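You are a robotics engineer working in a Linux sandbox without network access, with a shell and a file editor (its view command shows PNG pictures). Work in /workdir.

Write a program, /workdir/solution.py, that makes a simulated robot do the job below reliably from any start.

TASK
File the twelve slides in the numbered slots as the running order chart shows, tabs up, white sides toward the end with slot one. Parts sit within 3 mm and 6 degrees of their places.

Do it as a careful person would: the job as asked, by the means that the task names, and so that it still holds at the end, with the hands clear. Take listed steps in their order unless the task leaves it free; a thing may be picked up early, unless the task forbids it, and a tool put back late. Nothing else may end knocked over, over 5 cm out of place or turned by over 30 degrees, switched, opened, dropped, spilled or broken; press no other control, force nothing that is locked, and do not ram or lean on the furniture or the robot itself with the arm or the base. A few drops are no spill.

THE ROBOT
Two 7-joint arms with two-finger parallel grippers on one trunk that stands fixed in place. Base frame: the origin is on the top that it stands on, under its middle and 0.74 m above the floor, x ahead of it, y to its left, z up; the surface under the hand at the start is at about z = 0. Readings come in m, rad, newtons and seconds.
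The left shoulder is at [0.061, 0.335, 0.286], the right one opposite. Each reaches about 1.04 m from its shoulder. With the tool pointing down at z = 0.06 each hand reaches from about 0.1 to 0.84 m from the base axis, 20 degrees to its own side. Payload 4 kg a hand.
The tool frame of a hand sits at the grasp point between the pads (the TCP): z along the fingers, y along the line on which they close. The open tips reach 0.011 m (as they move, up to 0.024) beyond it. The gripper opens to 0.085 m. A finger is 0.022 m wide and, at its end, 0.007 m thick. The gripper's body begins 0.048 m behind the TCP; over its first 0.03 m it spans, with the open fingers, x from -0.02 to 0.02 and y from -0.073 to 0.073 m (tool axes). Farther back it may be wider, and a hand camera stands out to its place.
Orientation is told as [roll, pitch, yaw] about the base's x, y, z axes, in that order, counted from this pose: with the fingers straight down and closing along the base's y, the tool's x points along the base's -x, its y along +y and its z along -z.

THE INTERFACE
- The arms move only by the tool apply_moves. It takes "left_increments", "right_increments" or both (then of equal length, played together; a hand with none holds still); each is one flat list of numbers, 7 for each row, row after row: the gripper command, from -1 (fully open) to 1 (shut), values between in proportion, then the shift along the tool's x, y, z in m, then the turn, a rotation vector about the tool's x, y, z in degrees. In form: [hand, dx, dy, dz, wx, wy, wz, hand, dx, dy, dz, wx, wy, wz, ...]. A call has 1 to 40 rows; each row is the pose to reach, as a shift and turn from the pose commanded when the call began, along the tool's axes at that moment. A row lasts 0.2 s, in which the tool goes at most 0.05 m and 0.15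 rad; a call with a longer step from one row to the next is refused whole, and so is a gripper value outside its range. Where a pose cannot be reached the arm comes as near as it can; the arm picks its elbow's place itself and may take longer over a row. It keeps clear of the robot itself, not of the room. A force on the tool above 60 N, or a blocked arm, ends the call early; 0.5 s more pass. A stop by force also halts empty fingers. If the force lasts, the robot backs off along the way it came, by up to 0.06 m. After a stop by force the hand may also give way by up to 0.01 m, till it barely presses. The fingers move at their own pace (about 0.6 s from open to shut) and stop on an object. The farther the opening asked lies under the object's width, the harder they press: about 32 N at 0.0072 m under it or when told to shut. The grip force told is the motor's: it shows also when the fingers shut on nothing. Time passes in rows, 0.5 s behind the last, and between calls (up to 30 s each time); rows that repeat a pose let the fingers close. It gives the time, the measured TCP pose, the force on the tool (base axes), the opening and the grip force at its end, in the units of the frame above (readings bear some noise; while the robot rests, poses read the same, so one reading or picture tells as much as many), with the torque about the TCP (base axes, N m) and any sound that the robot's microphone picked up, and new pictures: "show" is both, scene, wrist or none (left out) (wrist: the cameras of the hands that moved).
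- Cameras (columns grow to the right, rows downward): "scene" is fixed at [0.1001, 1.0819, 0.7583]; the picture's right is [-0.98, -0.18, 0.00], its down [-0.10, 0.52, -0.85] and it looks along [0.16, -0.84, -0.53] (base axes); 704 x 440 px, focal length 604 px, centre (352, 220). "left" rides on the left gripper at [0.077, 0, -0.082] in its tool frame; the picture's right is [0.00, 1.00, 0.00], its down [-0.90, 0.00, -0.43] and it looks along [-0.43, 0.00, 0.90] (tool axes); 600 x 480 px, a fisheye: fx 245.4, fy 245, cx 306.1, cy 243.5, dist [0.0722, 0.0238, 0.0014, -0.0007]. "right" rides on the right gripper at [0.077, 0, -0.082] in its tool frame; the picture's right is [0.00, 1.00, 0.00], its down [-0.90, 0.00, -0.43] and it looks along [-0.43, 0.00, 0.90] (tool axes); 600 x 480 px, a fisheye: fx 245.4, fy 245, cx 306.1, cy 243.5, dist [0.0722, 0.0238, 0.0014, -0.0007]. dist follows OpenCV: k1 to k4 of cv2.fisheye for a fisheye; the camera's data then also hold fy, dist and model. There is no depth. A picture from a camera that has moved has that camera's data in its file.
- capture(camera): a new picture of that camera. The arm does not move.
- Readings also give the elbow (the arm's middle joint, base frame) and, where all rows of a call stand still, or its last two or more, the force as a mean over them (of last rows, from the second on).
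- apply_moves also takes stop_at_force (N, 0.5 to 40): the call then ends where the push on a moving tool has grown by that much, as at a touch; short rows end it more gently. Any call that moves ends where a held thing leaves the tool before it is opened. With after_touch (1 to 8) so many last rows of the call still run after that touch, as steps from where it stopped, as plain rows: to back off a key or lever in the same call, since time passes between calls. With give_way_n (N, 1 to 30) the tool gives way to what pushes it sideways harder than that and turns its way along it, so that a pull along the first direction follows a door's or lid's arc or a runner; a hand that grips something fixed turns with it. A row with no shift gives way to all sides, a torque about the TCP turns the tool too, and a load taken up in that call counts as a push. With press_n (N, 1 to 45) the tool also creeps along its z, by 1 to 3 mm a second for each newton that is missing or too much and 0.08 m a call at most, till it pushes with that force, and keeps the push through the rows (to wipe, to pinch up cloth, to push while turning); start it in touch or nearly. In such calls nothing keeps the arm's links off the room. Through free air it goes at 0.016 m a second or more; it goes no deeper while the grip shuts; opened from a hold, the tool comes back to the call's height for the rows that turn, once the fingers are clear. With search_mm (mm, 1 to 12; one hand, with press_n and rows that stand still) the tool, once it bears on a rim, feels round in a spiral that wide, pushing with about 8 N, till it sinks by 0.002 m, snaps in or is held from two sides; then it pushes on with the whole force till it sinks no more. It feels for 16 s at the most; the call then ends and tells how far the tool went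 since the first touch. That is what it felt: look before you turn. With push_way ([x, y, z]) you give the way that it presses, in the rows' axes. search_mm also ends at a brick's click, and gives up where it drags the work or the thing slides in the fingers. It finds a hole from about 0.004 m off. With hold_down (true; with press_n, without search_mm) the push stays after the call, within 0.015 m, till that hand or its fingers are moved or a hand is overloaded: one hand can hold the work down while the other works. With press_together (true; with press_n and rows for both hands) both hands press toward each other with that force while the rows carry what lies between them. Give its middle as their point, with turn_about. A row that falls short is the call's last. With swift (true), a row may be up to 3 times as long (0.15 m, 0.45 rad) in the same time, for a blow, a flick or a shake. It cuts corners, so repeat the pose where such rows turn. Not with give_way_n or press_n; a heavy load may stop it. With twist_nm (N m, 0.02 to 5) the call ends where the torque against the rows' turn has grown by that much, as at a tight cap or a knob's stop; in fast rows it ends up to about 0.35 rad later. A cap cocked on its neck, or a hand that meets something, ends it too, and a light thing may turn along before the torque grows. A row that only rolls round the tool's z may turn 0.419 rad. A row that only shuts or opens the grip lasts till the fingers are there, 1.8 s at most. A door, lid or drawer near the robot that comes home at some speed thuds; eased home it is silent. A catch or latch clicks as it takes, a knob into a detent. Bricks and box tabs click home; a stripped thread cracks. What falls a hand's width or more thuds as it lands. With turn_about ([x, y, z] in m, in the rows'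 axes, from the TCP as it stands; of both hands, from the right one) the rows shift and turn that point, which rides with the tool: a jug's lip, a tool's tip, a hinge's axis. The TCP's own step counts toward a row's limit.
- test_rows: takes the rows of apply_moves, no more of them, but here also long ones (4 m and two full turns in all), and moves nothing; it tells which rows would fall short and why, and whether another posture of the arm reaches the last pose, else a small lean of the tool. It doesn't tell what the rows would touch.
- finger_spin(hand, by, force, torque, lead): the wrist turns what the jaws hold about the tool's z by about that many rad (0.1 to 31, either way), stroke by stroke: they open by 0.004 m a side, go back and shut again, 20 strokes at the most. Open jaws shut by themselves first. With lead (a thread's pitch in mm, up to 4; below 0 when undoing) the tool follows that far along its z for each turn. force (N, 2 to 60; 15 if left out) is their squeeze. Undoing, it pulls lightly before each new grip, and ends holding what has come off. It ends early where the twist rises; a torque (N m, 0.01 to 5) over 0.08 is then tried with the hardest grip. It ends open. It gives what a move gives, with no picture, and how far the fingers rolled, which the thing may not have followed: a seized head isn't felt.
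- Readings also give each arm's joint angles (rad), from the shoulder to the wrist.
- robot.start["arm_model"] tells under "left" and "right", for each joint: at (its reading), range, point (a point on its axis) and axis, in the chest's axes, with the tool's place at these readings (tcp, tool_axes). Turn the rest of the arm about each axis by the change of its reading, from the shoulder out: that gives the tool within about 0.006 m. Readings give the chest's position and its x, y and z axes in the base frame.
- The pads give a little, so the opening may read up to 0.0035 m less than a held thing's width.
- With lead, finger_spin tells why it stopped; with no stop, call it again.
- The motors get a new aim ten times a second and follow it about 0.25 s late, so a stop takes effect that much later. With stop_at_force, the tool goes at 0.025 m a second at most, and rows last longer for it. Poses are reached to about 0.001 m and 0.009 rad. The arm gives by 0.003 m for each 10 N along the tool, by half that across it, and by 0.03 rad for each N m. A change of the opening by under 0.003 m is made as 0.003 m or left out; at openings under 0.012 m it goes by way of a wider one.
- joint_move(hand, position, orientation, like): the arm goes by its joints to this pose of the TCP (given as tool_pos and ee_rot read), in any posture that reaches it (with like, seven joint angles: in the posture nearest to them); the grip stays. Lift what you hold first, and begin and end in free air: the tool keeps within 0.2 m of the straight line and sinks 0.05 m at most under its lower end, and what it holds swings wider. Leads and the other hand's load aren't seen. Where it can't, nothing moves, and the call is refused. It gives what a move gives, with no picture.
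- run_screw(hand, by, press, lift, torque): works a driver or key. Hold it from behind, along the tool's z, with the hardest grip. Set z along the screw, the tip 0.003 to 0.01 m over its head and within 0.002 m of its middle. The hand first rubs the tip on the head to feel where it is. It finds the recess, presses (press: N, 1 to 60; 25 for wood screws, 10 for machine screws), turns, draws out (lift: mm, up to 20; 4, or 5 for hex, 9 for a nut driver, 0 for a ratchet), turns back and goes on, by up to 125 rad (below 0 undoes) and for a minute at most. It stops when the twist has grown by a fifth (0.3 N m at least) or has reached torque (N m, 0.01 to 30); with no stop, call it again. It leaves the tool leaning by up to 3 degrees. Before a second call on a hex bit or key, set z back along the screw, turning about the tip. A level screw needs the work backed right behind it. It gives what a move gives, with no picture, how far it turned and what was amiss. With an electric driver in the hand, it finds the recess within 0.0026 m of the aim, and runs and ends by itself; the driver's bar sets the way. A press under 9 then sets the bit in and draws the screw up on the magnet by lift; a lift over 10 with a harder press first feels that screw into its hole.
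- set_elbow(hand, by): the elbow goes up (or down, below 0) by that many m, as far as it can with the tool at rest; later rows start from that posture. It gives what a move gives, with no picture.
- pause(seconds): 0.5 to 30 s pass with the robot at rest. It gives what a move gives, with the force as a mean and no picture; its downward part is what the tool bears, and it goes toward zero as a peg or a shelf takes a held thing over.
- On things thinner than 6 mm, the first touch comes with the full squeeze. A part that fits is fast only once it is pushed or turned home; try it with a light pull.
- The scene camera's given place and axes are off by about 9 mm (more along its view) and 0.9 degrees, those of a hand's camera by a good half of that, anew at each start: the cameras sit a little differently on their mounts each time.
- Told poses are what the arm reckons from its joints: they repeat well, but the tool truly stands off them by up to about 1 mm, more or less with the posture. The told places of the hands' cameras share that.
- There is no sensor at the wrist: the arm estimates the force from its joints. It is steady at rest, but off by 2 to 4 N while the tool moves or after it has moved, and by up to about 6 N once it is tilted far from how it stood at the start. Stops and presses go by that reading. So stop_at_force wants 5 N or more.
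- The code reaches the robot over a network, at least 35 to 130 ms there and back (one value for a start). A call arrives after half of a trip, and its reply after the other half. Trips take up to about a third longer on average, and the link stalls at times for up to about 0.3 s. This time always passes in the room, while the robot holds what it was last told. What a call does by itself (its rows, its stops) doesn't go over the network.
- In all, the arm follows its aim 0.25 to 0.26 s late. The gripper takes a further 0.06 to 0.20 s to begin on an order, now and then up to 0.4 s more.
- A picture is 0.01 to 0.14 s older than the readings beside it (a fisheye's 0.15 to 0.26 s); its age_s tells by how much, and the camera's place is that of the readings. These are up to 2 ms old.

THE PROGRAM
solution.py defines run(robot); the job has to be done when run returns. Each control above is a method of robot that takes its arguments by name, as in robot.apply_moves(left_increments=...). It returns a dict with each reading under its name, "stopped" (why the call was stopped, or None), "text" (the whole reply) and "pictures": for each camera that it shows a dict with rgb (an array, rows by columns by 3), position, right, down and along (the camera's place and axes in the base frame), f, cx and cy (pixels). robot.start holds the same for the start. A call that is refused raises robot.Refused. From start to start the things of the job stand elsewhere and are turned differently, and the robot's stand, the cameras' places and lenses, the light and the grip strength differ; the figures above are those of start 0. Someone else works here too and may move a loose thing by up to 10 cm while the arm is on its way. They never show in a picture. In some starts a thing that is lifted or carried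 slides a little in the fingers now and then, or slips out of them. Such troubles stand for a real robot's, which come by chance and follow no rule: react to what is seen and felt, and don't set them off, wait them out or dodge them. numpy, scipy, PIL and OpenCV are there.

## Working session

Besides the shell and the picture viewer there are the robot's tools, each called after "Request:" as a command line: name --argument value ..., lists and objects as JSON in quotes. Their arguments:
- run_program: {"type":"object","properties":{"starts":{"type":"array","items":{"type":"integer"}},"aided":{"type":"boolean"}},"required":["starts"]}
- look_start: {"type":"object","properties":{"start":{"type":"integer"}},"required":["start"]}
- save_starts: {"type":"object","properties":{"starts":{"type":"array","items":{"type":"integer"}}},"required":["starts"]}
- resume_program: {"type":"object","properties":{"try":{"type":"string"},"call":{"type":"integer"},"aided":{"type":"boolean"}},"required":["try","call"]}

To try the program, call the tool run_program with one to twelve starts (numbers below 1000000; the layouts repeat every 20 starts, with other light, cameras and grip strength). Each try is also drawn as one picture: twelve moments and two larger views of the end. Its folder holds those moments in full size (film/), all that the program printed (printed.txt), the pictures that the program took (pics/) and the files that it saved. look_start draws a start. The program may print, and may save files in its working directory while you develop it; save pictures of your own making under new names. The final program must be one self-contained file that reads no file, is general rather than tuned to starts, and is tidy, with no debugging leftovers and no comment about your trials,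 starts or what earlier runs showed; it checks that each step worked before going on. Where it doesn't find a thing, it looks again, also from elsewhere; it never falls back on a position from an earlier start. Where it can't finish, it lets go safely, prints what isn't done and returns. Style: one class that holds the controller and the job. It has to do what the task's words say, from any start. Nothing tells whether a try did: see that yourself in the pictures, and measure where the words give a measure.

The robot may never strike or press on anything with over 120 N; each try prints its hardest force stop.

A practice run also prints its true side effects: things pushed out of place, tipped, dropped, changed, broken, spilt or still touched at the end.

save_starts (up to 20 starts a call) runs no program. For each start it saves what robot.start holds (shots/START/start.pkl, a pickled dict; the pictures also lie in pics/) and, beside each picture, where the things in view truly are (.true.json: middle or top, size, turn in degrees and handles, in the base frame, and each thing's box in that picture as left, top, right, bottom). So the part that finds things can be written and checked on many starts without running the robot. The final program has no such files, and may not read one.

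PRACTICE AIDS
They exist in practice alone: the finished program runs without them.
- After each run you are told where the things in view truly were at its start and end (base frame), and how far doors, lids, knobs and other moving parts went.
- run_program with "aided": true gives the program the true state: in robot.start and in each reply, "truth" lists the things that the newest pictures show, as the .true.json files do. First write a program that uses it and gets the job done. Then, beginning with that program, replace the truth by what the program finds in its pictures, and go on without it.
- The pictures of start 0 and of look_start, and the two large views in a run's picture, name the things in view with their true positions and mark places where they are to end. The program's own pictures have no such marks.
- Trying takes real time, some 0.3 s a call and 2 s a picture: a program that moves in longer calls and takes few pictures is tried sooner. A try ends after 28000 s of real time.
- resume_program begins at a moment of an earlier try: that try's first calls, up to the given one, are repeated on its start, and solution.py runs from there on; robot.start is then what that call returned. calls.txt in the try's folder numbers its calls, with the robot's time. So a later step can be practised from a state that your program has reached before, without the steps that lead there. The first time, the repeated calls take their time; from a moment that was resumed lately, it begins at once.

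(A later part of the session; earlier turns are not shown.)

```bash
cd /workdir/dev; cat p2_ctl.py
```

```text
# ---------------------------------------------------------------- the robot and the job

class SlideFiler:
    """The controller of both arms, and the job."""

    def __init__(self, robot):
        self.robot = robot
        self.reading = robot.start
        self.opening = {hand: FULL_OPENING for hand in HANDS}
        self.mount = {hand: np.eye(4) for hand in HANDS}    # the error of each camera's told place
        self.white = {hand: np.ones(3) for hand in HANDS}   # the colour of white paper to each camera
        self.arms = {hand: self.arm_geometry(hand) for hand in HANDS}
        self.body = MAST + [box(arm.shoulder * [1, 1, 0] - [0.05, 0.05, 0], arm.shoulder + [0.05, 0.05, 0.07])
                            for arm in self.arms.values()]
        self.aimed = {hand: self.tool(hand) for hand in HANDS}      # the tool's pose less the servo's scatter
        self.parked = set()
        self.things, self.racks, self.slides = [], [], []
        self.file = self.chart = self.held = self.clutter = None

    def arm_geometry(self, hand):
        model = self.robot.start["arm_model"][hand]
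        chest = np.array(self.robot.start["chest position"])
        points = np.array(model["point"]) + chest
        picture = self.robot.start["pictures"][hand]
        return Record(shoulder=np.r_[points[0, :2], points[1, 2]], side=np.sign(points[0, 1]),
                      hand_length=norm(points[5] - chest - model["tcp"]),
                      first_sense=np.sign(model["axis"][0][2]), last_sense=np.sign(model["axis"][6][2]),
                      posture=np.array(model["at"]), camera=inv(self.tool(hand)) @ self.told_camera(picture))

    # ------------------------------------------------------------ moving

    def tool(self, hand):
        pose = shift(*self.reading[hand + "_tool_pos"])
        pose[:3, :3] = Rotation.from_euler("xyz", self.reading[hand + "_ee_rot"]).as_matrix()
        return pose @ POINT_DOWN

    def rows(self, hand, poses):
        start, grip = self.aimed[hand], 1 - 2 * self.opening[hand] / FULL_OPENING
        steps = [step_between(start, pose) for pose in poses]
        for last, step in zip(steps, steps[1:]):
            if norm(step[3:] - last[3:]) > np.pi:       # count on past half a turn
                step[3:] *= 1 - 2 * np.pi / norm(step[3:])
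        return {hand + "_increments": [float(v) for s in steps for v in (grip, *s[:3], *np.degrees(s[3:]))]}

    def play(self, hand, poses, **options):
        """Go through the poses, one to a row; false if the move was stopped."""
        self.parked.discard(hand)
        while poses:
            poses = self.line(self.aimed[hand], poses[0], 0.048) + poses[1:]
            self.reading = self.robot.apply_moves(**self.rows(hand, poses[:40]), **options)
            self.aimed[hand], last = self.tool(hand), poses[:40][-1]
            if self.reading["stopped"]:
                return False
            if self.at(hand, last, 0.002, 0.015):
                self.aimed[hand] = last @ nudge(0.25 * step_between(last, self.tool(hand)))
            poses = poses[40:]
        return True

    @staticmethod
    def line(start, end, pace):
        step = step_between(start, end)
        count = int(max(norm(step[:3]) / pace, norm(step[3:]) / 0.145)) + 1
        return [start @ nudge(step * k / count) for k in range(1, count + 1)]

    def at(self, hand, pose, distance=0.005, angle=0.03):
        step = step_between(self.tool(hand), pose)
        return norm(step[:3]) < distance and norm(step[3:]) < angle

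    def slide_to(self, hand, pose, pace=0.02):
        return self.play(hand, self.line(self.aimed[hand], pose, pace) + [pose])

    def lift(self, hand, height, pace=0.02):
        return height <= 0 or self.slide_to(hand, shift(z=height) @ self.aimed[hand], pace)

    def feel_to(self, hand, pose, pace=0.004):
        """Move slowly in a line; false if the hand touched something on the way."""
        return self.play(hand, self.line(self.aimed[hand], pose, pace), stop_at_force=TOUCH_FORCE)

    def set_fingers(self, hand, opening):
        self.opening[hand] = opening
        self.play(hand, [self.aimed[hand]] * 3)

    def polar(self, hand, pose):
        """A tool pose as the wrist's radius and bearing, the height, the swivel and two leans."""
        arm = self.arms[hand]
        wrist = apply(pose, -arm.hand_length * Z) - arm.shoulder
        bearing = np.arctan2(wrist[1], wrist[0])
        level = pose @ POINT_DOWN
        pitch, roll = -np.arcsin(level[2, 0]), np.arctan2(level[2, 1], level[2, 2])
        return np.array([norm(wrist[:2]), bearing, pose[2, 3], wrap(heading(level) - bearing - np.pi), pitch, roll])

    def from_polar(self, hand, values):
        radius, bearing, height, swivel, pitch, roll = values
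        arm = self.arms[hand]
        pose = turn(Z, swivel + bearing + np.pi) @ turn(Y, pitch) @ turn(X, roll) @ POINT_DOWN
        pose[:3, 3] = arm.shoulder + radius * np.array([np.cos(bearing), np.sin(bearing), 0])
        pose[:3, 3] += arm.hand_length * pose[:3, 2]
        pose[2, 3] = height
        return pose

    def stretch(self, hand, pose):
        arm = self.arms[hand]
        return norm(apply(pose, -arm.hand_length * Z) - arm.shoulder)

    def room(self, hand, poses, spheres):
        """How far the spheres, given in the tool frame, keep from everything known."""
        shoulder = self.arms[hand].shoulder
        boxes = self.bulk() + [box(shoulder - [0.05, 0.05, 0], shoulder + [0.04, 0.05, 0.4]), TABLE]
        return np.min(clearance(np.array([apply(pose, spheres[:, :3]) for pose in poses]), boxes) - spheres[:, 3])

    def bulk(self):
        return self.body + [part for thing in self.things for part in carried(thing.pose, thing.model.bulk)]

    def solids(self, without=None, moved=None, pose=None):
        """The things and the slides in them as close boxes, with the thing `moved` put at pose."""
        boxes = list(self.body)
        for thing in self.things + ([moved] if moved and not any(moved is t for t in self.things) else []):
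            place = pose if thing is moved else thing.pose
            boxes += carried(place, thing.model.solids)
            for slot, slide in thing.content.items():
                if slide is not without:
                    boxes += carried(place @ thing.model.slots[slot], [SLIDE_BOX])
        return boxes

    def finger_room(self, pose, slide, width=2 * SLIDE_HALF):
        """How far the fingers, open round the slide or shut on it, keep from everything else."""
        return clearance(apply(pose, finger_points(width)), self.solids(slide) + [TABLE]).min()

    def over_clutter(self, pose):
        """Whether a low part of the hand is above something on the table that is not known."""
        centres, radii = apply(pose, HAND_SPHERES[:, :3]), HAND_SPHERES[:, 3]
        low = centres[:, 2] - radii < 0.11
        return bool((norm(centres[low, None, :2] - self.clutter[:, :2], axis=2) < radii[low, None]).any())

    def attainable(self, hand, pose, margin=0.008):
        """Whether the arm can take the pose, with all but the fingers clear of everything."""
        _, bearing, _, swivel, _, _ = self.polar(hand, pose)
        return (WRIST_RANGE[0] < self.stretch(hand, pose) < WRIST_RANGE[1] and abs(swivel) < MAX_SWIVEL
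                and abs(bearing) < rad(125) and self.room(hand, [pose], HAND_SPHERES) > margin)

    def strain(self, hand, pose):
        """A cost that grows as the pose nears the limits of the arm, or an obstacle."""
        _, bearing, _, swivel, _, _ = self.polar(hand, pose)
        inward = -pose[0, 2] * np.cos(bearing) - pose[1, 2] * np.sin(bearing)
        return (max(abs(swivel) - rad(120), 0) / rad(15) + max(inward - 0.45, 0) / 0.1
                + max(abs(self.stretch(hand, pose) - np.mean(WRIST_RANGE)) - 0.19, 0) / 0.015
                + max(0.025 - self.room(hand, [pose], HAND_SPHERES), 0) / 0.01)

    def route(self, hand, start, end, load=None):
        """Poses that lead up from start, round the arm's base and down to end, or None.

        load is the pose in the tool frame of a slide that the hand carries.
        """
        spheres = [HAND_SPHERES, FINGER_SPHERES]
        if load is not None:
            spheres.append(np.c_[apply(load, SLIDE_SPHERES[:, :3]), SLIDE_SPHERES[:, 3]])
        spheres = np.vstack(spheres)
        for lift, (inward, upward) in product((0, -0.025, 0.05), ((0, 0), (0.06, 0.02), (0, 0.08), (-0.06, 0.04),
                                                                  (0.12, 0.1), (0, 0.2), (0.2, 0.2))):
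            tops = [shift(z=max(TRAVEL_HEIGHT + lift - pose[2, 3], 0)) @ pose for pose in (start, end)]
            a, b = (self.polar(hand, pose) for pose in tops)
            if self.at(hand, start):
                wound = self.arms[hand].last_sense * self.reading[hand + "_joint angles"][6]
                a[3] = wound + wrap(a[3] - wound)
            bulge = np.array([-inward, 0, upward, 0, 0, 0])
            coarse = [self.from_polar(hand, a + (b - a) * u + bulge * np.sin(np.pi * u))
                      for u in np.linspace(0, 1, 17)]
            stretches = [self.stretch(hand, pose) for pose in coarse[1:]]
            if min(stretches) < WRIST_RANGE[0] or max(stretches) > WRIST_RANGE[1] + 0.005:
                continue
            if self.room(hand, coarse[1:], spheres) < min(0.015, self.room(hand, tops, spheres) - 0.003):
                continue
            steps = np.array([step_between(p, q) for p, q in zip(coarse, coarse[1:])])
            count = int(16 * max(norm(steps[:, :3], axis=1).max() / 0.042, norm(steps[:, 3:], axis=1).max() / 0.135)) + 1
            swing = [self.from_polar(hand, a + (b - a) * u + bulge * np.sin(np.pi * u))
                     for u in np.linspace(0, 1, count + 1)[1:]]
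            return self.line(start, tops[0], 0.03) + swing + self.line(tops[1], end, 0.02)
        return None

    def rehearse(self, hand, poses):
        """Whether the arm, from its present posture, would follow all the poses."""
        picks = np.unique(np.linspace(0, len(poses) - 1, 40).round().astype(int))
        try:
            reply = self.robot.test_rows(**self.rows(hand, [poses[k] for k in picks]))
        except self.robot.Refused:
            return False
        return "short" not in reply["text"]

    def can_follow(self, hand, pose, load=None, onward=None):
        """Whether the arm can go to the pose, and carry the load from there to the pose onward."""
        there = self.route(hand, self.tool(hand), pose, load if onward is None else None)
        across = [] if onward is None else self.route(hand, pose, onward, load)
        return there is not None and across is not None and self.rehearse(hand, there + across)

    def travel(self, hand, pose):
        """Take the hand through free air to the pose; true if it got there."""
        load = self.held.pose if self.held and self.held.hand == hand else None
        path = self.route(hand, self.tool(hand), pose, load)
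        return path is not None and self.play(hand, path + [pose]) and self.at(hand, pose)

    def park(self, hand):
        """Take a hand out to its own side, and untwist its arm there if need be."""
        if hand in self.parked:
            return
        arm = self.arms[hand]
        bearing = arm.side * rad(65)
        pose = self.from_polar(hand, [0.40, bearing, 0.26, 0, 0, 0])
        arrived = self.travel(hand, pose)
        joints = self.reading[hand + "_joint angles"]
        if not arrived or joints[1] < 0 or max(abs(joints[2]), abs(joints[4])) > 1.5:
            self.lift(hand, 0.25 - self.tool(hand)[2, 3])
            like = [arm.first_sense * bearing, 0.3, -0.2, 1.7, 0.05, 1.2, 0.0]
            angles = Rotation.from_matrix((pose @ POINT_DOWN)[:3, :3]).as_euler("xyz")
            try:
                self.reading = self.robot.joint_move(hand=hand, position=pose[:3, 3].tolist(),
                                                     orientation=angles.tolist(), like=like)
                self.aimed[hand] = self.tool(hand)
            except self.robot.Refused:
                print(f"The {hand} arm could not be parked.")
        self.parked.add(hand)

    def call_up(self, hand):
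        """Leave the table to one hand."""
        self.park(HANDS[1 - HANDS.index(hand)])

    # ------------------------------------------------------------ seeing

    @staticmethod
    def told_camera(picture):
        pose = shift(*picture["position"])
        pose[:3, :3] = Rotation.from_matrix(np.array([picture[k] for k in ("right", "down", "along")]).T).as_matrix()
        return pose

    def look(self, hand, picture=None):
        picture = picture or self.robot.capture(camera=hand)["pictures"][hand]
        tool, told = self.tool(hand), self.told_camera(picture)
        return Record(hand=hand, tool=tool, told=told, camera=told @ self.mount[hand], white=self.white[hand],
                      image=cv2.GaussianBlur(np.asarray(picture["rgb"], np.float32), (0, 0), 0.6),
                      focal=np.array([picture["f"], picture["fy"]]), distortion=np.array(picture["dist"]),
                      centre=np.array([picture["cx"], picture["cy"]]),
                      boxes=carried(tool, gripper_boxes(self.reading[hand + "_finger_gap"])))

    def blockers(self, view, moved=None, pose=None, without=None):
        """The boxes that can hide something in a view, with the thing `moved` put at pose."""
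        boxes = self.solids(without, moved, pose)
        if self.held and self.held.hand == view.hand and self.held.slide is not without:
            boxes += carried(view.tool @ self.held.pose, [SLIDE_BOX])
        return boxes

    def fit(self, view, thing, ranges, pose=None):
        """Fit a thing to a view near the given pose, or near where it was last seen."""
        return fit_pose(view, thing.model, thing.pose if pose is None else pose,
                        lambda p: self.blockers(view, thing, p), **ranges)

    def find(self, views, thing, area, accept=lambda pose: True):
        """Search the views for a thing; true if it was found, which sets its pose."""
        others = [t for t in self.things if t is not thing]
        boxes = self.body + [b for t in others for b in carried(t.pose, t.model.solids)]
        best = None
        for pose in filter(accept, coarse_poses(views, thing.model, area, boxes, 5)):
            if any(norm(pose[:2, 3] - t.pose[:2, 3]) < 0.07 for t in others):
                continue
            for view in sorted(views, key=lambda v: norm(v.camera[:2, 3] - pose[:2, 3]))[:2]:
                fit = self.fit(view, thing, LOOSE, pose)
                if fit.support > 0.4 and (best is None or fit.support + fit.share > best.support + best.share):
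                    best = fit
        if best is None or best.share < 0.6:
            return False
        thing.pose = on_table(best.pose)
        return True

    def viewpoints(self, hand, target, offset, yaw):
        """Tool poses that show the target, best first, with the camera near target + offset."""
        arm = self.arms[hand]
        outward = (target - arm.shoulder) * [1, 1, 0]
        outward /= norm(outward)
        options = product((0, 0.04, 0.08, 0.14), (0, 0.04, -0.04, 0.09, -0.09, -0.18), (0, 25, -25, 50, -50, 90, -90),
                          (10, 25, -5, -20, -35), (0, 15, -15, 30, -30))
        for up, out, spin, pitch, roll in sorted(options, key=lambda o: 12 * o[0] + 14 * abs(o[1]) + abs(o[2]) / 50
                                                 + abs(o[3] - 10) / 40 + abs(o[4]) / 40):
            pose = turn(Z, yaw + rad(spin)) @ turn(Y, rad(pitch)) @ turn(X, rad(roll)) @ POINT_DOWN
            pose[:3, 3] = target + offset + up * Z + out * outward - apply(pose, arm.camera[:3, 3])
            across, down, ahead = apply(inv(pose @ arm.camera), target)
            if (abs(across) < 0.45 * ahead and -0.5 * ahead < down < 0.02 * ahead and pose[2, 3] > 0.115
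                    and abs(self.polar(hand, pose)[3]) < rad(140) and self.stretch(hand, pose) > 0.29
                    and self.attainable(hand, pose, 0.025)
                    and self.room(hand, [pose], FINGER_SPHERES + [0, 0, 0.04 * bool(self.held), 0]) > 0.02):
                yield pose

    def view_of(self, hand, target, offset, yaw):
        """Go and take a picture of the target; None if the hand has no way to see it."""
        for _, pose in zip(range(5), self.viewpoints(hand, np.array(target), np.array(offset), yaw)):
            path = self.route(hand, self.tool(hand), pose, self.held and self.held.pose)
            if path and self.rehearse(hand, path):
                self.play(hand, path + [pose])
                return self.look(hand)
        return None

    def nearest_hands(self, point):
        """The hands, the one first for which the point lies better."""
        return sorted(HANDS, key=lambda hand: abs(norm((point - self.arms[hand].shoulder)[:2]) - 0.36))

    def outward_yaw(self, hand, point):
        """The tool's yaw that has the last joint in the middle of its range over the point."""
        away = point - self.arms[hand].shoulder
        return np.arctan2(away[1], away[0]) + np.pi

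    def relocate(self, thing, hand):
        """Find a thing again that is no longer where it was, looking from more than one side."""
        x, y = thing.pose[:2, 3]
        facing = heading(thing.pose)
        print(f"The {thing.model.name} is not where it was; looking for it.")
        for height, spin, radius in ((0.28, 0, 0.15), (0.36, 1.2, 0.2), (0.36, -1.2, 0.3)):
            target = np.array([x, y, 0.03])
            view = self.view_of(hand, target, height * Z, self.outward_yaw(hand, target) + spin)
            if view and self.find([view], thing, (x - radius, x + radius, y - radius, y + radius),
                                  lambda pose: thing is self.file or abs(wrap(heading(pose) - facing)) < np.pi / 2):
                return True
        return False

    # ------------------------------------------------------------ the survey

    def find_everything(self):
        """Find the chart, the racks and the file from high above the table."""
        views = [self.look(hand, self.robot.start["pictures"][hand]) for hand in HANDS]
        table = (0.0, 0.62, -0.6, 0.6)
        self.find_chart(views)
        for ahead, aside, spin in ((0.33, 0.22, 180), (0.36, 0.15, 90), (0.25, 0.38, 140)):
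            for hand in HANDS:
                side = self.arms[hand].side
                pose = shift(ahead, side * aside, 0.33) @ turn(Z, side * rad(spin)) @ turn(Y, rad(5)) @ POINT_DOWN
                if spin < 180:
                    self.call_up(hand)
                self.lift(hand, 0.3 - self.tool(hand)[2, 3])
                self.travel(hand, pose)
                views.append(self.look(hand))
            self.find_chart(views)
            while len(self.racks) < 2:
                rack = Record(model=RACK, pose=None, content={})
                for slot in range(len(RACK.slots)):
                    rack.content[slot] = Record(holder=rack, slot=slot, facing=np.eye(4), number=None)
                if not self.find(views[2:], rack, table):
                    break
                self.racks.append(rack)
                self.things.append(rack)
            file = Record(model=FILE, pose=None, content={})
            if self.file is None and self.find(views[2:], file, table):
                self.file = file
                self.things.append(file)
            if len(self.things) == 4:
                return self.find_clutter(views)
        raise RuntimeError("the chart, the two racks and the file were not all found")

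    def find_chart(self, views):
        chart = Record(model=CHART, pose=None, content={})
        if self.chart is None and self.find(views, chart, (0.25, 0.75, -0.45, 0.45)):
            self.chart = chart
            self.things.append(chart)

    def find_clutter(self, views):
        """Note the places, away from the known things, that no view shows as bare table."""
        points = grid(np.arange(-0.1, 0.8, 0.015), np.arange(-0.75, 0.75, 0.015), 0)
        bare = np.any([shows_table(view, points) for view in views], axis=0)
        self.clutter = points[~bare & (clearance(points, self.bulk()) > 0.04)]

    def study_rack(self, hand, rack):
        """Look at a rack from all round; the views calibrate the camera and show the slides."""
        side = self.arms[hand].side
        for _ in range(3):
            views = []
            for spin, offset in ((180, [0.10, 0, 0.19]), (180 + 80 * side, [0, 0.03 * side, 0.28]),
                                 (180 + 100 * side, [-0.10, 0.02 * side, 0.18]),
                                 (180 - 85 * side, [-0.10, -0.03 * side, 0.18]), (180 - 100 * side, [0.03, -0.03 * side, 0.15])):
                views += filter(None, [self.view_of(hand, apply(rack.pose, 0.03 * Z), rack.pose[:3, :3] @ offset,
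                                                    heading(rack.pose) + rad(spin))])
            ways = [(pose, [self.fit(view, rack, LOOSE, pose) for view in views])
                    for pose in (rack.pose, rack.pose @ turn(Z, np.pi))]
            rack.pose, fits = max(ways, key=lambda way: sum(fit.share for fit in way[1]))
            sightings = [(view, fit) for view, fit in zip(views, fits) if fit.share > 0.75]
            if self.calibrate(hand, rack, sightings):
                return [view for view, _ in sightings]
            if not self.relocate(rack, hand):
                break
        raise RuntimeError(f"the {hand} camera could not be calibrated")

    def calibrate(self, hand, thing, sightings):
        """Solve for the camera's mount and the thing's place, dropping the sightings that disagree."""
        def unpack(values):
            pose = thing.pose @ shift(*values[6:8]) @ turn(Z, values[8])
            cameras = [shift(*sway) @ view.told @ nudge(values[:6])
                       for sway, (view, _) in zip(values[9:].reshape(-1, 3), sightings)]
            return pose, cameras

        def residuals(values):
            pose, cameras = unpack(values)
            return np.concatenate([misfit(view, fit.matches, pose, camera)
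                                   for camera, (view, fit) in zip(cameras, sightings)])

        while len(sightings) >= 3:
            slack = np.r_[0.005, 0.005, 0.008, [0.012] * 3, 0.02, 0.02, 0.1, [0.0004] * 3 * len(sightings)]
            values = minimise(residuals, slack, 1.0)
            sways = abs(values[9:]).reshape(-1, 3).max(1)
            if np.median(abs(residuals(values))) < 0.35 and sways.max() < 0.002:
                thing.pose, cameras = unpack(values)
                self.mount[hand] = nudge(values[:6])
                for camera, (view, _) in zip(cameras, sightings):
                    view.camera = camera
                return True
            del sightings[sways.argmax()]
        return False
```

```bash
cd /workdir/dev; sed -n 1,270p p3_job.py
```

```text
    def study_slides(self, hand, rack, views):
        """Note the appearance of each slide in a rack, and which way its white side faces."""
        def sights_of(slide):
            paper = apply(rack.pose, [mark[:3] for mark in RACK.marks if mark[4] > 0])
            sights = [slide_appearance(view, self.blockers(view, without=slide), self.place(slide), paper)
                      for view in views]
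            return sorted(filter(None, sights), key=lambda seen: seen.size)

        for slide in rack.content.values():
            for offset in ([0.09, 0, 0.16], [0.12, 0, 0.2], [-0.1, 0, 0.16]):
                if any(seen.size > 22 for seen in sights_of(slide)):
                    break
                view = self.view_of(hand, self.place(slide)[:3, 3], rack.pose[:3, :3] @ offset, heading(rack.pose) + np.pi)
                if view and self.confirm(view, rack):
                    views.append(view)
            sights = sights_of(slide)
            if not sights:
                raise RuntimeError("a slide in a rack could not be seen")
            frames = {-1: 0.6, 1: 0.35} | {seen.side: seen.frame for seen in sights if seen.size > 15}
            slide.appearance, self.white[hand] = blend(sights), sights[-1].white
            slide.facing = turn(Z, np.pi * (frames[1] > frames[-1]))

    def read_chart(self):
        """The appearance of the chart's pictures in the running order."""
        sights = [[] for _ in CELLS]
        by_column = sorted(range(len(CELLS)), key=lambda k: CELLS[k][1])
        for attempt, k in product(range(4), by_column):
            if sights[k]:
                continue
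            target = apply(self.chart.pose @ BOARD, CELLS[k] * [0, 0.6, 0.85])
            hand = self.nearest_hands(target)[attempt // 3]
            self.call_up(hand)
            view = self.view_of(hand, target, self.chart.pose[:3, :3] @ [-0.16, 0, 0.2 + 0.03 * attempt],
                                heading(self.chart.pose) + self.arms[hand].side * rad(90))
            if view and self.confirm(view, self.chart):
                for seen, cell in zip(sights, CELLS):
                    seen += filter(None, [cell_appearance(view, [], self.chart.pose, cell)])
        if not all(sights):
            raise RuntimeError("the chart could not be read")
        return [blend(seen) for seen in sights]

    def survey(self):
        """Find the things, calibrate both cameras, and give each slide its number from the chart."""
        self.find_everything()
        self.racks.sort(key=lambda rack: -rack.pose[1, 3])
        for hand, rack in zip(HANDS, self.racks):
            self.call_up(hand)
            self.study_slides(hand, rack, self.study_rack(hand, rack))
        cells = self.read_chart()
        slides = [slide for rack in self.racks for slide in rack.content.values()]
        costs = np.array([[unlikeness(slide.appearance, cell) for slide in slides] for cell in cells])
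        self.slides = [slides[k] for k in linear_sum_assignment(costs)[1]]
        for number, slide in enumerate(self.slides):
            slide.number, slide.face, slide.lies, slide.failed = number, paint_face(cells[number]), None, []

    # ------------------------------------------------------------ slides and slots

    @staticmethod
    def place(spot):
        """The pose of a slide in its slot."""
        return spot.holder.pose @ spot.holder.model.slots[spot.slot] @ spot.facing

    def home(self, slide):
        return Record(holder=self.file, slot=slide.number, facing=np.eye(4))

    def filed(self, slide):
        return slide.holder is self.file and slide.slot == slide.number and slide.facing[0, 0] > 0

    def free_spots(self, file_slots):
        slots = list(product([self.file], file_slots)) + list(product(self.racks, range(len(RACK.slots))))
        return [Record(holder=holder, slot=slot, facing=turn(Z, spin))
                for spin in (0, np.pi) for holder, slot in slots if slot not in holder.content]

    def destinations(self, slide):
        """Where a slide may go: its own slot, else a free one from which it can be taken on."""
        yield self.home(slide)
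        for spot in self.free_spots((15, 13)):
            if self.grasps(slide, spot, self.home(slide)):
                yield spot

    @staticmethod
    def note_put(slide, spot):
        slide.holder, slide.slot, slide.facing = spot.holder, spot.slot, spot.facing
        spot.holder.content[spot.slot] = slide

    def note_loose(self, slide, pose):
        """Note that a slide is neither in a slot nor held, and was last at about this pose."""
        if slide.holder:
            del slide.holder.content[slide.slot]
        self.held, slide.holder, slide.lies = None, None, pose

    def track(self, view, thing):
        """Update a thing's place from a view; false if it doesn't show there.

        A few edges do to show that the thing is still there, but it takes more to move it.
        """
        unmoved = False
        for ranges in (STILL, CLOSE, LOOSE):
            fit = self.fit(view, thing, ranges)
            near = norm(fit.pose[:2, 3] - thing.pose[:2, 3]) < 0.002
            if fit.share > 0.85 and (near or fit.pinned > 0.75 and len(fit.matches.points) > 35):
                thing.pose = shift(z=fit.pose[2, 3]) @ on_table(fit.pose)
                return True
            unmoved |= near and fit.share > 0.7 and fit.pinned > 0.55
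        return unmoved

    def confirm(self, view, thing):
        """Track a thing, or else look for it elsewhere and return false."""
        if self.track(view, thing):
            return True
        if not self.relocate(thing, view.hand):
            raise RuntimeError(f"the {thing.model.name} could not be found again")
        return False

    def gripping(self):
        return self.held and abs(self.reading[self.held.hand + "_finger_gap"] - self.held.width) < 0.005

    def measure_hold(self, view):
        """Update the slide's pose in the fingers from a view; false if it can't be made out.

        Its picture suggests how far it has slid down, and its edges tell where exactly it is.
        """
        def merit(fit):
            return fit.share + resemblance(view, boxes, slide.face, fit.pose)[0][0]

        slide, pose = self.held.slide, view.tool @ self.held.pose
        boxes = self.blockers(view, without=slide)
        slips = grid(0, 0, np.arange(-0.016, 0.0045, 0.001))
        scores, _ = resemblance(view, boxes, slide.face, pose, np.c_[slips, 0 * slips])
        best = max((fit_pose(view, SLIDE[shows_white(view, pose)], pose @ shift(z=slip), lambda _: boxes, **IN_HAND)
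                    for slip in (0, slips[scores.argmax(), 2])), key=merit)
        if merit(best) < 0.9:
            return False
        self.held.pose = inv(view.tool) @ best.pose
        return True

    def seated(self, view, slide):
        """A slide's pose in its slot, where it may lean, and how much the view looks like it there."""
        model = slide.holder.model
        steps = np.array([[(SLIDE_HALF - model.depth / 2) * lean, aside, 0, 0, lean, 0]
                          for lean in np.arange(-9, 10) / 9 * model.play for aside in (-0.001, 0, 0.001)])
        scores, _ = resemblance(view, self.blockers(view, without=slide), slide.face, self.place(slide), steps)
        step = steps[np.argmax(scores + 0.1 * (steps[:, 4] == 0))]
        return Record(pose=self.place(slide) @ nudge(step * [1, 0, 1, 1, 1, 1]), score=scores.max())

    @staticmethod
    def release_height(holder, hold):
        """How far above its seat a slide is let go, so that the fingertips stay off the holder."""
        reach = SLIDE_HALF - apply(inv(hold), FINGERTIPS)[:, 2].min()
        return max(0.0015, reach - holder.model.headroom)

    def can_put(self, hand, slide, hold, spot, margin=0.0):
        """Whether a hand with this hold of the slide fits over the slot."""
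        height = self.release_height(spot.holder, hold)
        put = shift(z=height) @ self.place(spot) @ inv(hold)
        return (height < 0.011 and abs(put[2, 1]) < 0.15 and self.attainable(hand, put, 0.004)
                and self.attainable(hand, shift(z=HOVER) @ put) and self.finger_room(put, slide) > margin)

    def held_fits(self, spot):
        return self.can_put(self.held.hand, self.held.slide, self.held.pose, spot, -0.0008)

    def grasps(self, slide, source, target):
        """The hands and grasps that can take a slide from one slot to the other, best first."""
        options = []
        for hand, white_side, lean in product(HANDS, (True, False), rad([0, 10, -10, 19, -19, 28, -28])):
            grasp = grasp_on_slide(white_side, lean, min(GRIP_REACH, source.holder.model.headroom))
            if all(self.can_put(hand, slide, inv(grasp), spot) for spot in (source, target)):
                eye = apply(grasp, self.arms[hand].camera[:3, 3])
                cost = abs(lean) / rad(8) + (hand in self.parked) + 0.3 * (not white_side)
                cost += max(0.35 - abs(eye[0]) / norm(eye), 0) / 0.07
                cost += sum(self.strain(hand, self.place(spot) @ grasp) for spot in (source, target))
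                options.append((cost, hand, grasp))
        return [option[1:] for option in sorted(options, key=lambda option: option[0])]

    # ------------------------------------------------------------ filing

    def plan(self, slide):
        """A hand and grasp with which the arm follows the whole way to a destination."""
        for spot in self.destinations(slide):
            for hand, grasp in self.grasps(slide, slide, spot):
                self.call_up(hand)
                if self.can_follow(hand, self.place(slide) @ grasp, inv(grasp), self.place(spot) @ grasp):
                    return hand, grasp
        raise RuntimeError(f"no way was found to take slide {slide.number + 1} to its slot")

    def grip(self, hand, slide, pose, width=2 * SLIDE_HALF):
        """Shut the fingers on the slide at this pose; true if they hold it."""
        opening = self.opening[hand]
        self.set_fingers(hand, HOLD_OPENING)
        self.note_loose(slide, pose)
        self.held = Record(slide=slide, hand=hand, pose=inv(self.tool(hand)) @ pose, width=width)
        if not self.gripping():
            self.held = None
            self.set_fingers(hand, opening)
        return self.held is not None

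    def fetch(self, slide, hand, grasp):
        """Take a slide out of its slot by its side edges."""
        def aim(height):
            return shift(z=height) @ seat @ grasp

        seat, depth = self.place(slide), slide.holder.model.depth
        self.opening[hand] = APPROACH_OPENING
        if not self.travel(hand, aim(HOVER)):
            return
        view = self.look(hand)
        if not self.confirm(view, slide.holder):
            return
        seat = self.seated(view, slide).pose
        if not self.at(hand, aim(HOVER), 0.004):
            self.slide_to(hand, aim(HOVER))
        if not (self.feel_to(hand, aim(0.035), 0.005) and self.feel_to(hand, aim(0.022)) and self.feel_to(hand, aim(0))):
            self.note_loose(slide, seat)
        elif self.grip(hand, slide, seat):
            self.lift(hand, depth + 0.004, 0.005)
        self.lift(hand, 0.04)
        if self.gripping():
            self.measure_hold(self.look(hand))

    def deliver(self):
        """Put the held slide into the first destination that the arm can reach, or else lay it down."""
        hand, hold = self.held.hand, self.held.pose
        for spot in self.destinations(self.held.slide):
            if self.held_fits(spot) and self.can_follow(hand, self.place(spot) @ inv(hold), hold):
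                return self.insert(spot)
        if not self.lay_down():
            raise RuntimeError(f"slide {self.held.slide.number + 1} could not be taken to any slot")

    def insert(self, spot):
        """Lower the held slide into a slot by sight and feel, and let go once it is well in."""
        def aim(height, aside=(0, 0)):
            return self.place(spot) @ shift(*aside, height) @ inv(self.held.pose)

        def sighted():
            view = self.look(hand)
            return self.gripping() and self.measure_hold(view) and self.held_fits(spot) and view

        hand, depth = self.held.hand, spot.holder.model.depth
        view = self.travel(hand, aim(HOVER)) and sighted()
        if not view or not self.confirm(view, spot.holder):
            return
        self.slide_to(hand, aim(HOVER - 0.004))
        for aside in 0.0008 * np.array([(0, 0), (0, 0), (1, 0), (-1, 0), (0, 1), (0, -1)]):
            view = self.feel_to(hand, aim(depth + 0.007)) and sighted()
            if not view:
                break
            self.track(view, spot.holder)
            if self.feel_to(hand, aim(depth + 0.003, aside)):
                self.feel_to(hand, aim(self.release_height(spot.holder, self.held.pose), aside), 0.003)
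            if self.gripping() and self.tool(hand)[2, 3] < aim(depth / 2)[2, 3]:
                return self.release(spot)
            self.lift(hand, 0.009, 0.005)
        self.lift(hand, 0.025, 0.005)

    def release(self, spot):
        """Let go of a slide in a slot, rise, and see that it sits there."""
        hand, slide = self.held.hand, self.held.slide
        self.set_fingers(hand, RELEASE_OPENING)
        self.held = None
        self.note_put(slide, spot)
        self.lift(hand, 0.025, 0.005)
        self.lift(hand, HOVER - 0.025)
        view = self.look(hand)
        self.track(view, spot.holder)
        if self.seated(view, slide).score < 0.4:
            self.note_loose(slide, self.place(slide))

    # ------------------------------------------------------------ fallen slides

    def views_round(self, centre):
```

```bash
cd /workdir/dev; sed -n 270,510p p3_job.py; cat tail.py x_drop.py
```

```text
    def views_round(self, centre):
        """Views from above a point and then from rings round it, each with the point that it is aimed at."""
        first = self.outward_yaw(self.nearest_hands(centre)[0], centre)
        for radius, spins in ((0.06, [0]), (0.16, [135, -135, 45, -45]), (0.3, range(-160, 180, 45)), (0.13, [90, 0, -90])):
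            for yaw in first + rad(spins):
                aside = min(radius, 0.16)
                target = centre + apply(turn(Z, yaw), [aside - radius, 0, 0])
                hand = self.nearest_hands(target)[0]
                self.call_up(hand)
                self.opening[hand] = FULL_OPENING
                view = self.view_of(hand, target, apply(turn(Z, yaw), [-aside, 0, 0.3 - aside / 2]), yaw)
                if view:
                    yield view, target

    def search(self, slide):
        """Find the pose of a slide that is in no known slot; a doubtful find stands only if no better one turns up."""
        def fresh(guess):
            return sum(norm(guess.pose[:3, 3] - place) < 0.015 for place in inspected) < 2

        boxes, views, finds, inspected = self.solids(), [], [], []
        others = [part for other in self.slides if other.holder for part in carried(self.place(other), [SLIDE_BOX])]
        ruled_out = self.body + carried(self.chart.pose, CHART.solids) + others
        slots = [self.place(spot) for spot in self.free_spots(range(len(FILE.slots)))]
        for view, target in self.views_round(slide.lies[:3, 3] * [1, 1, 0]):
            views = [view] + views[:3]
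            poses = coarse_faces(view, ruled_out, slide.face, target, 0.24, 7)
            poses += sorted(slots, key=lambda pose: -evidence([view], boxes, slide.face, pose))[:2]
            guesses = list(filter(fresh, ranked_guesses(views, boxes, slide.face, poses)))
            if guesses and guesses[0].evidence > 0.95:
                inspected.append(guesses[0].pose[:3, 3])
                finds.append(self.inspect(slide, guesses, view))
                if finds[-1].evidence > 1.45:
                    return finds[-1].pose
        finds = [find for find in finds if find.evidence > 1.15]
        if not finds:
            raise RuntimeError(f"slide {slide.number + 1} could not be found")
        return max(finds, key=lambda find: find.evidence - norm(find.pose[:2, 3] - slide.lies[:2, 3])).pose

    def inspect(self, slide, guesses, view):
        """Look closely from three sides at the best of a view's guesses of a slide's pose, and improve it."""
        centre = guesses[0].pose[:3, 3]
        normal = guesses[0].pose[:3, 0] * (-1 if shows_white(view, guesses[0].pose) else 1)
        hand = self.nearest_hands(centre)[0]
        self.call_up(hand)
        facing = np.arctan2(-normal[1], -normal[0]) if normal[2] < 0.9 else self.outward_yaw(hand, centre)
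        squarely = np.clip(np.degrees(np.arcsin(normal[2])), 35, 75)
        views = [view]
        for spin, slope in rad([(35, 55), (0, squarely), (-35, 55)]):
            offset = apply(turn(Z, facing + spin) @ turn(Y, slope), -0.2 * X)
            views += filter(None, [self.view_of(hand, centre, offset, facing + spin)])
        guesses = [guess for guess in guesses if norm(guess.pose[:3, 3] - centre) < 0.04]
        for count in (12, 3):
            guesses = ranked_guesses(views, self.solids(), slide.face, [guess.pose for guess in guesses[:count]])
        return guesses[0]

    def upright_ways(self, slide):
        """Each hand and upright grasp for a fallen slide, with the slots that it can be put in by them."""
        spots = list(self.destinations(slide))
        ways = [Record(hand=hand, grasp=grasp, spots=[spot for spot in spots if self.can_put(hand, slide, inv(grasp.pose), spot)])
                for hand, grasp in product(HANDS, LOOSE_GRASPS) if grasp.upright]
        for way in ways:
            way.cost = min((self.strain(way.hand, self.place(spot) @ way.grasp.pose) for spot in way.spots), default=0)
        return [way for way in ways if way.spots]

    def picking_cost(self, slide, pose, way):
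        """How hard it is to pick up a slide at this pose in this way; infinite if it can't be done."""
        pick, width = pose @ way.grasp.pose, way.grasp.width
        if (pick[2, 2] > -0.4 or abs(pick[2, 1]) > 0.7 or not self.attainable(way.hand, pick, 0.004)
                or self.over_clutter(pick) or self.finger_room(shift(z=0.003) @ pick, slide, width) < 0):
            return np.inf
        room = self.finger_room(shift(z=0.009) @ pick, slide, width)
        cost = way.cost + way.grasp.cost + self.strain(way.hand, pick) + max(0.006 - room, 0) / 0.001
        return cost + (0 if way.spots else 4 + 4 * pick[2, 2]) if room > 0.002 else np.inf

    def recover(self, slide):
        """Find a slide that got away; unless it stands in a slot, pick it up or else draw it into the open."""
        pose = slide.lies = self.search(slide)
        for spot in self.free_spots(range(len(FILE.slots))):
            step = step_between(self.place(spot), pose)
            if norm(step[:3]) < 0.005 and norm(step[3:]) < rad(12):
                return self.note_put(slide, spot)
        if pose[2, 3] < 0.006 and abs(pose[2, 0]) > 0.97:
            pose = shift(*pose[:2, 3], SLIDE_FACE) @ self.flat(pose[2, 0], np.arctan2(pose[1, 1], pose[0, 1]))
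        ways = self.upright_ways(slide) + [Record(hand=hand, grasp=grasp, spots=[], cost=7)
                                           for hand, grasp in product(HANDS, LOOSE_GRASPS)]
        costs = np.array([self.picking_cost(slide, pose, way) for way in ways])
        for way in [ways[k] for k in costs.argsort()[:30] if costs[k] < np.inf]:
            hand, pick = way.hand, pose @ way.grasp.pose
            if any(norm(step_between(pick, tried)) < 0.02 for tried in slide.failed):
                continue
            self.call_up(hand)
            onward = [self.place(spot) @ way.grasp.pose for spot in way.spots[:3]] or [None]
            if any(self.can_follow(hand, pick, inv(way.grasp.pose), put) for put in onward):
                return self.pick_up(slide, hand, pose, way.grasp)
        self.drag(slide, pose)

    @staticmethod
    def flat(up, yaw):
        """The turn of a slide that lies with its dark side up (above zero) or down, and its y at the yaw."""
        return turn(Z, yaw - np.pi / 2) @ turn(Y, -np.sign(up) * np.pi / 2)

    def pick_up(self, slide, hand, pose, grasp):
        """Come down square to the closing line, and grip with the fingertips on what is beneath."""
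        pick = pose @ grasp.pose
        away = Z - pick[2, 1] * pick[:3, 1]
        self.opening[hand] = grasp.width + 0.01
        if self.travel(hand, shift(*0.045 * away) @ pick) and self.feel_to(hand, shift(*0.012 * away) @ pick, 0.005):
            self.feel_to(hand, shift(*-0.001 * away) @ pick, 0.003)
        if not (self.at(hand, pick, 0.006, 0.05) and self.grip(hand, slide, pose, grasp.width)):
            slide.failed.append(pick)
        self.lift(hand, 0.04, 0.008)

    def drags(self, slide, pose):
        """Hands, poses of their shut fingertips on a slide, and shifts that draw it into the open; best first."""
        def merit(move):
            swept = np.concatenate([apply(pose, SLIDE_OUTLINE) + 0.003 * Z + part * move for part in (0.1, 0.3, 0.6, 1)])
            return min(clearance(pose[:3, 3] + move, self.bulk()), 0.08) + 5 * min(clearance(swept, self.solids()).min(), 0)

        moves = [apply(turn(Z, way), 0.07 * X) for way in rad(np.arange(0, 360, 15))]
        for move, lean, yaw, hand in product(sorted(moves, key=merit)[:-7:-1], rad([0, 20, -20, 40, -40]),
                                             rad(np.arange(0, 360, 30)), self.nearest_hands(pose[:3, 3])):
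            press = turn(Z, yaw) @ turn(Y, lean) @ POINT_DOWN
            press[:3, 3] = pose[:3, 3] + SLIDE_FACE * Z - apply(press, [-np.sign(lean) * PAD_WIDTH / 2, 0, TIP + 0.003])
            if all(self.attainable(hand, along, 0.002) and self.finger_room(shift(z=0.003) @ along, slide, 0) > 0
                   and not self.over_clutter(along) for along in (shift(*part * move) @ press for part in (0, 0.5, 1))):
                yield hand, press, move

    def drag(self, slide, pose):
        """Press the shut fingertips on a slide that can't be gripped where it lies, and draw it away."""
        for _, (hand, press, move) in zip(range(25), self.drags(slide, pose)):
            self.call_up(hand)
            if not any(norm(step_between(press, tried)) < 0.02 for tried in slide.failed) and self.can_follow(hand, press):
                slide.failed.append(press)
                self.opening[hand] = 0.0
                if self.travel(hand, shift(z=0.03) @ press) and not self.feel_to(hand, shift(z=-0.006) @ press):
                    start = self.aimed[hand]
                    self.play(hand, self.line(start, shift(*move) @ start, 0.004), press_n=TOUCH_FORCE + 2,
                              push_way=(-start[2, :3]).tolist())
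                    slide.lies = shift(*move) @ pose
                return self.lift(hand, 0.04, 0.008)
        raise RuntimeError(f"slide {slide.number + 1} has fallen where it can't be picked up")

    def resting_places(self):
        """Flat poses on the bare table, nearest first, from which the held slide can be set upright."""
        slide = self.held.slide
        ways = [way for way in self.upright_ways(slide) if way.cost + way.grasp.cost < 6]
        points = grid(np.arange(0.1, 0.6, 0.04), np.arange(-0.56, 0.57, 0.04), SLIDE_FACE)
        points = points[(clearance(points, self.bulk()) > 0.06)
                        & (norm(points[:, None] - self.clutter, axis=2).min(1, initial=1) > 0.06)]
        points = points[np.argsort(norm(points - self.tool(self.held.hand)[:3, 3], axis=1))]
        for limit, count in ((3.5, 25), (7, len(points))):
            for point, up, yaw in product(points[:count], (1, -1), rad(np.arange(0, 360, 30))):
                pose = shift(*point) @ self.flat(up, yaw)
                put = self.laying_pose(pose)
                if put is not None and any(self.picking_cost(slide, pose, way) < limit for way in ways):
                    yield pose, put

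    def laying_pose(self, rest):
        """The tool's pose from which the held slide settles or tips over into the flat pose; else None."""
        hand, hold = self.held.hand, self.held.pose
        for tilt in rad([0, 30, -30, 55, -55]):
            put = rest @ inv(hold) @ shift(*hold[:3, 3]) @ turn(Y, tilt) @ shift(*-hold[:3, 3])
            parts = np.vstack([FINGERTIPS, apply(hold, SLIDE_CORNERS)])
            put = shift(z=0.0005 - apply(put, parts)[:, 2].min()) @ put
            if put[2, 2] < -0.6 and self.attainable(hand, put) and not self.over_clutter(put):
                return put
        return None

    def lay_down(self):
        """Lay the held slide on the table, turned so that the next grasp can set it upright.

        False if there is no place for that.
        """
        hand, slide = self.held.hand, self.held.slide
        for _, (rest, put) in zip(range(15), self.resting_places()):
            if any(norm(step_between(rest, tried)) < 0.1 for tried in slide.failed):
                continue
            if self.can_follow(hand, put, self.held.pose):
                slide.failed.append(rest)
                if self.travel(hand, shift(z=0.025) @ put):
                    self.feel_to(hand, put)
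                    self.set_fingers(hand, self.held.width + 0.013)
                    self.note_loose(slide, rest)
                    self.lift(hand, 0.03, 0.01)
                return True
        return False

    def let_go(self):
        """Lay down a slide that is still held, or at least lower it onto what is beneath."""
        if self.gripping():
            self.lay_down()
        if self.gripping():
            hand = self.held.hand
            self.feel_to(hand, shift(z=0.02 - self.tool(hand)[2, 3]) @ self.tool(hand))
            self.set_fingers(hand, self.held.width + 0.013)
            self.lift(hand, 0.08)
        self.held = None

    # ------------------------------------------------------------ the job

    def file_slide(self, slide):
        for _ in range(24):
            if self.held and not self.gripping():
                print(f"Slide {slide.number + 1} slipped out of the fingers; looking for it.")
                self.note_loose(slide, self.tool(self.held.hand) @ self.held.pose)
            if self.held:
                self.deliver()
            elif slide.holder is None:
                self.recover(slide)
            elif self.filed(slide):
                return
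            else:
                self.fetch(slide, *self.plan(slide))
        raise RuntimeError(f"slide {slide.number + 1} would not go into its slot")

    def run(self):
        try:
            self.survey()
            for slide in self.slides:
                self.file_slide(slide)
            print("All twelve slides are filed.")
        except (RuntimeError, self.robot.Refused) as trouble:
            left = [slide.number + 1 for slide in self.slides if not self.filed(slide)]
            print(f"The job is not done: {trouble}. Slides not filed: {left or 'all'}.")
        finally:
            self.let_go()
            for hand in HANDS:
                self.park(hand)


def run(robot):
    SlideFiler(robot).run()


# ---- development recorder
import pickle as _pk, time as _tm, traceback as _tb
class _Rec:
    def __init__(s, r):
        s.r = r; s.Refused = r.Refused; s.start = r.start; s.log = [('start', None, s.strip(r.start))]
    def strip(s, o):
        o = dict(o)
        if o.get('pictures'):
            o['pictures'] = {c: {**p, 'rgb': cv2.imencode('.png', np.asarray(p['rgb']))[1]} for c, p in o['pictures'].items()}
        return o
    def __getattr__(s, n):
        def f(**k):
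            try: o = getattr(s.r, n)(**k)
            except s.Refused as e:
                print('   REFUSED', n, str(e)[:200]); s.log.append((n, k, None)); raise
            s.log.append((n, k, s.strip(o)))
            if n == 'test_rows' and 'short' in o['text']: print('   test:', o['text'][o['text'].find('('):][:100])
            if n == 'joint_move': print('   joint_move', k['hand'])
            if o.get('stopped'): print('   [%d] stop:' % (len(s.log) - 1), o['stopped'][:110])
            if n == 'apply_moves' and any(w in o['text'] for w in ('sound', 'thud', 'click', 'heard')): print('   SOUND', [l for l in o['text'].split('\n') if any(w in l for w in ('sound', 'thud', 'click', 'heard'))])
            return o
        return f
_fit_pose = fit_pose
def fit_pose(view, model, pose, *a, **k):
    f = _fit_pose(view, model, pose, *a, **k)
    d = step_between(pose, f.pose)
    if _VERB: print('   fit #%s %s pin %.2f sh %.2f n %d d %s %s' % (getattr(view, 'no', '?'), model.name, f.pinned, f.share, len(f.matches.points) if f.matches else 0, np.round(d[:3] * 1000, 1), np.round(np.degrees(d[3:]), 1)))
    if hasattr(view, 'fits'): view.fits.append((model, f))
    return f
_VERB = True
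class _Dev(SlideFiler):
    views = []
    def look(s, hand, picture=None):
        v = super().look(hand, picture); v.no = len(s.robot.log) - 1; v.fits = []; s.views.append(v)
        if not getattr(s.robot, 'replay', False) and len(s.views) > 40: s.views.pop(0)
        return v
    def calibrate(s, hand, thing, sightings):
        ok = super().calibrate(hand, thing, sightings); d = step_between(np.eye(4), s.mount[hand])
        print('  CAL', hand, ok, len(sightings), np.round(d[:3] * 1000, 1), np.round(np.degrees(d[3:]), 2), np.round(thing.pose[:2, 3], 4), round(np.degrees(heading(thing.pose)) - 90, 1)); return ok
    def survey(s):
        global _VERB
        _VERB = False; super().survey(); _VERB = True
        print('  ORDER', [(s.racks[1] is k.holder) * 6 + k.slot for k in s.slides], 'OK' if [(s.racks[1] is k.holder) * 6 + k.slot for k in s.slides] == [7, 0, 10, 4, 2, 11, 3, 9, 1, 8, 5, 6] else 'DIFFERENT', 'flipped', [k.number for k in s.slides if k.facing[0, 0] < 0])
    def measure_hold(s, view):
        global _VERB
        p = s.held.pose; n = len(view.fits); _VERB = False; ok = super().measure_hold(view); _VERB = True; d = step_between(p, s.held.pose)
        r = resemblance(view, s.blockers(view, without=s.held.slide), s.held.slide.face, view.tool @ s.held.pose)[0][0]
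        print('   hold #%d ok %d sh %.2f best %.2f d %s %s' % (view.no, ok, view.fits[-1][1].share if ok else 0, r, np.round(d[:3] * 1000, 1), np.round(np.degrees(d[3:]), 1))); return ok
    def seated(s, view, slide):
        r = super().seated(view, slide); print('   seat #%d %.2f lean %.0f' % (view.no, r.score, np.degrees(step_between(s.place(slide), r.pose)[4]))); return r
    def true(s, slide):
        name = 'lightning rainbow sunset moon lighthouse mountain oak sailboat dunes barn bridge sunflower'.split()[slide.number] + ' slide'
        for _, _, o in s.robot.log[::-1][:6]:
            for t in (o or {}).get('truth') or []:
                if t['name'] == name: return 'true %s yaw %s tilt %s z %s' % (t['centre'], t['yaw'], t['tilt'], t['foot_top_z'])
    def search(s, slide):
        global _VERB
        t = _tm.process_time(); _VERB = False; p = super().search(slide); _VERB = True
        print('  FOUND call', len(s.robot.log), np.round(p[:3, 3], 4), 'n', np.round(p[:3, 0], 2), 'up', np.round(p[:3, 2], 2), s.true(slide), 'cpu %.0f' % (_tm.process_time() - t)); return p
    def inspect(s, slide, guesses, view):
        f = super().inspect(slide, guesses, view)
        print('   inspect #%d guess %.2f %s -> %.2f %s' % (view.no, guesses[0].evidence, np.round(guesses[0].pose[:3, 3], 3), f.evidence, np.round(f.pose[:3, 3], 3))); return f
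    def drag(s, slide, pose):
        n = len(s.robot.log); super().drag(slide, pose); print('  DRAG call', n, 'to', np.round(slide.lies[:3, 3], 3))
    def pick_up(s, slide, hand, pose, grasp):
        g = grasp.pose; pick = pose @ g; n = len(s.robot.log); super().pick_up(slide, hand, pose, grasp)
        print('  PICK call', n, hand, 'tool tilt', round(np.degrees(np.arccos(-pick[2, 2]))), 'z in slide', np.round(g[:3, 2], 2), 'held', bool(s.held), 'force', s.reading[hand + '_force'], 'gap', s.reading[hand + '_finger_gap'])
    def lay_down(s):
        n = len(s.robot.log); t = _tm.process_time(); k = s.held.slide; r = super().lay_down(); print('  LAY call', n, r, np.round(k.lies[:3, 3], 3), np.round(k.lies[:3, 2], 2), 'cpu %.0f' % (_tm.process_time() - t)); return r
    def plan(s, slide):
        hand, g = super().plan(slide)
        print('SLIDE', slide.number + 1, 'call', len(s.robot.log), hand, 'white' if g[0, 0] < 0 else 'dark', 'lean', round(np.degrees(np.arcsin(g[0, 2]))), 't', round(s.reading['time'])); return hand, g
    def file_slide(s, slide):
        try: super().file_slide(slide)
        except RuntimeError as e:
            print('  FAIL', slide.number + 1, e, 'call', len(s.robot.log), s.true(slide)); raise
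    def insert(s, spot):
        print('  insert', spot.holder.model.name, spot.slot + 1, 'flipped' * int(spot.facing[0, 0] < 0), 'call', len(s.robot.log)); return super().insert(spot)
def run(robot):
    r = _Rec(robot); t = _tm.process_time()
    try:
        j = _Dev(r); j.run()
    except Exception: print(_tb.format_exc())
    finally:
        print('  cpu', round(_tm.process_time() - t, 1), 'calls', len(r.log)); _pk.dump(r.log, open('log.pkl', 'wb'))
        print(' ' * 2500)

_SEED = 2
_tr = SlideFiler.travel; _st = Record(rng=None, todo=None)
def _travel(s, hand, pose):
    if _st.rng is None:
        _st.rng = np.random.default_rng([_SEED, int(np.asarray(s.robot.start['pictures']['scene']['rgb']).sum())])
        _st.todo = set(_st.rng.choice(12, 5, replace=False).tolist())
    if s.held and s.held.slide.number in _st.todo:
        _st.todo.remove(s.held.slide.number)
        path = s.route(hand, s.tool(hand), pose, s.held.pose)
        path = (s.line(s.aimed[hand], path[0], 0.048) + path[1:] + [pose])[:39]; total = len(path); n = int(_st.rng.integers(1, total))
        path = path[:n + 3]; rows = s.rows(hand, path); v = rows[hand + '_increments']
        for i in range(n - 1, len(path)): v[7 * i] = -0.5
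        print('  FORCED DROP row', n, 'of', total, 'call', len(s.robot.log)); s.reading = s.robot.apply_moves(**rows); s.aimed[hand] = s.tool(hand); s.set_fingers(hand, 0.065); s.set_fingers(hand, 0.04)
        return False
    return _tr(s, hand, pose)
SlideFiler.travel = _travel
```

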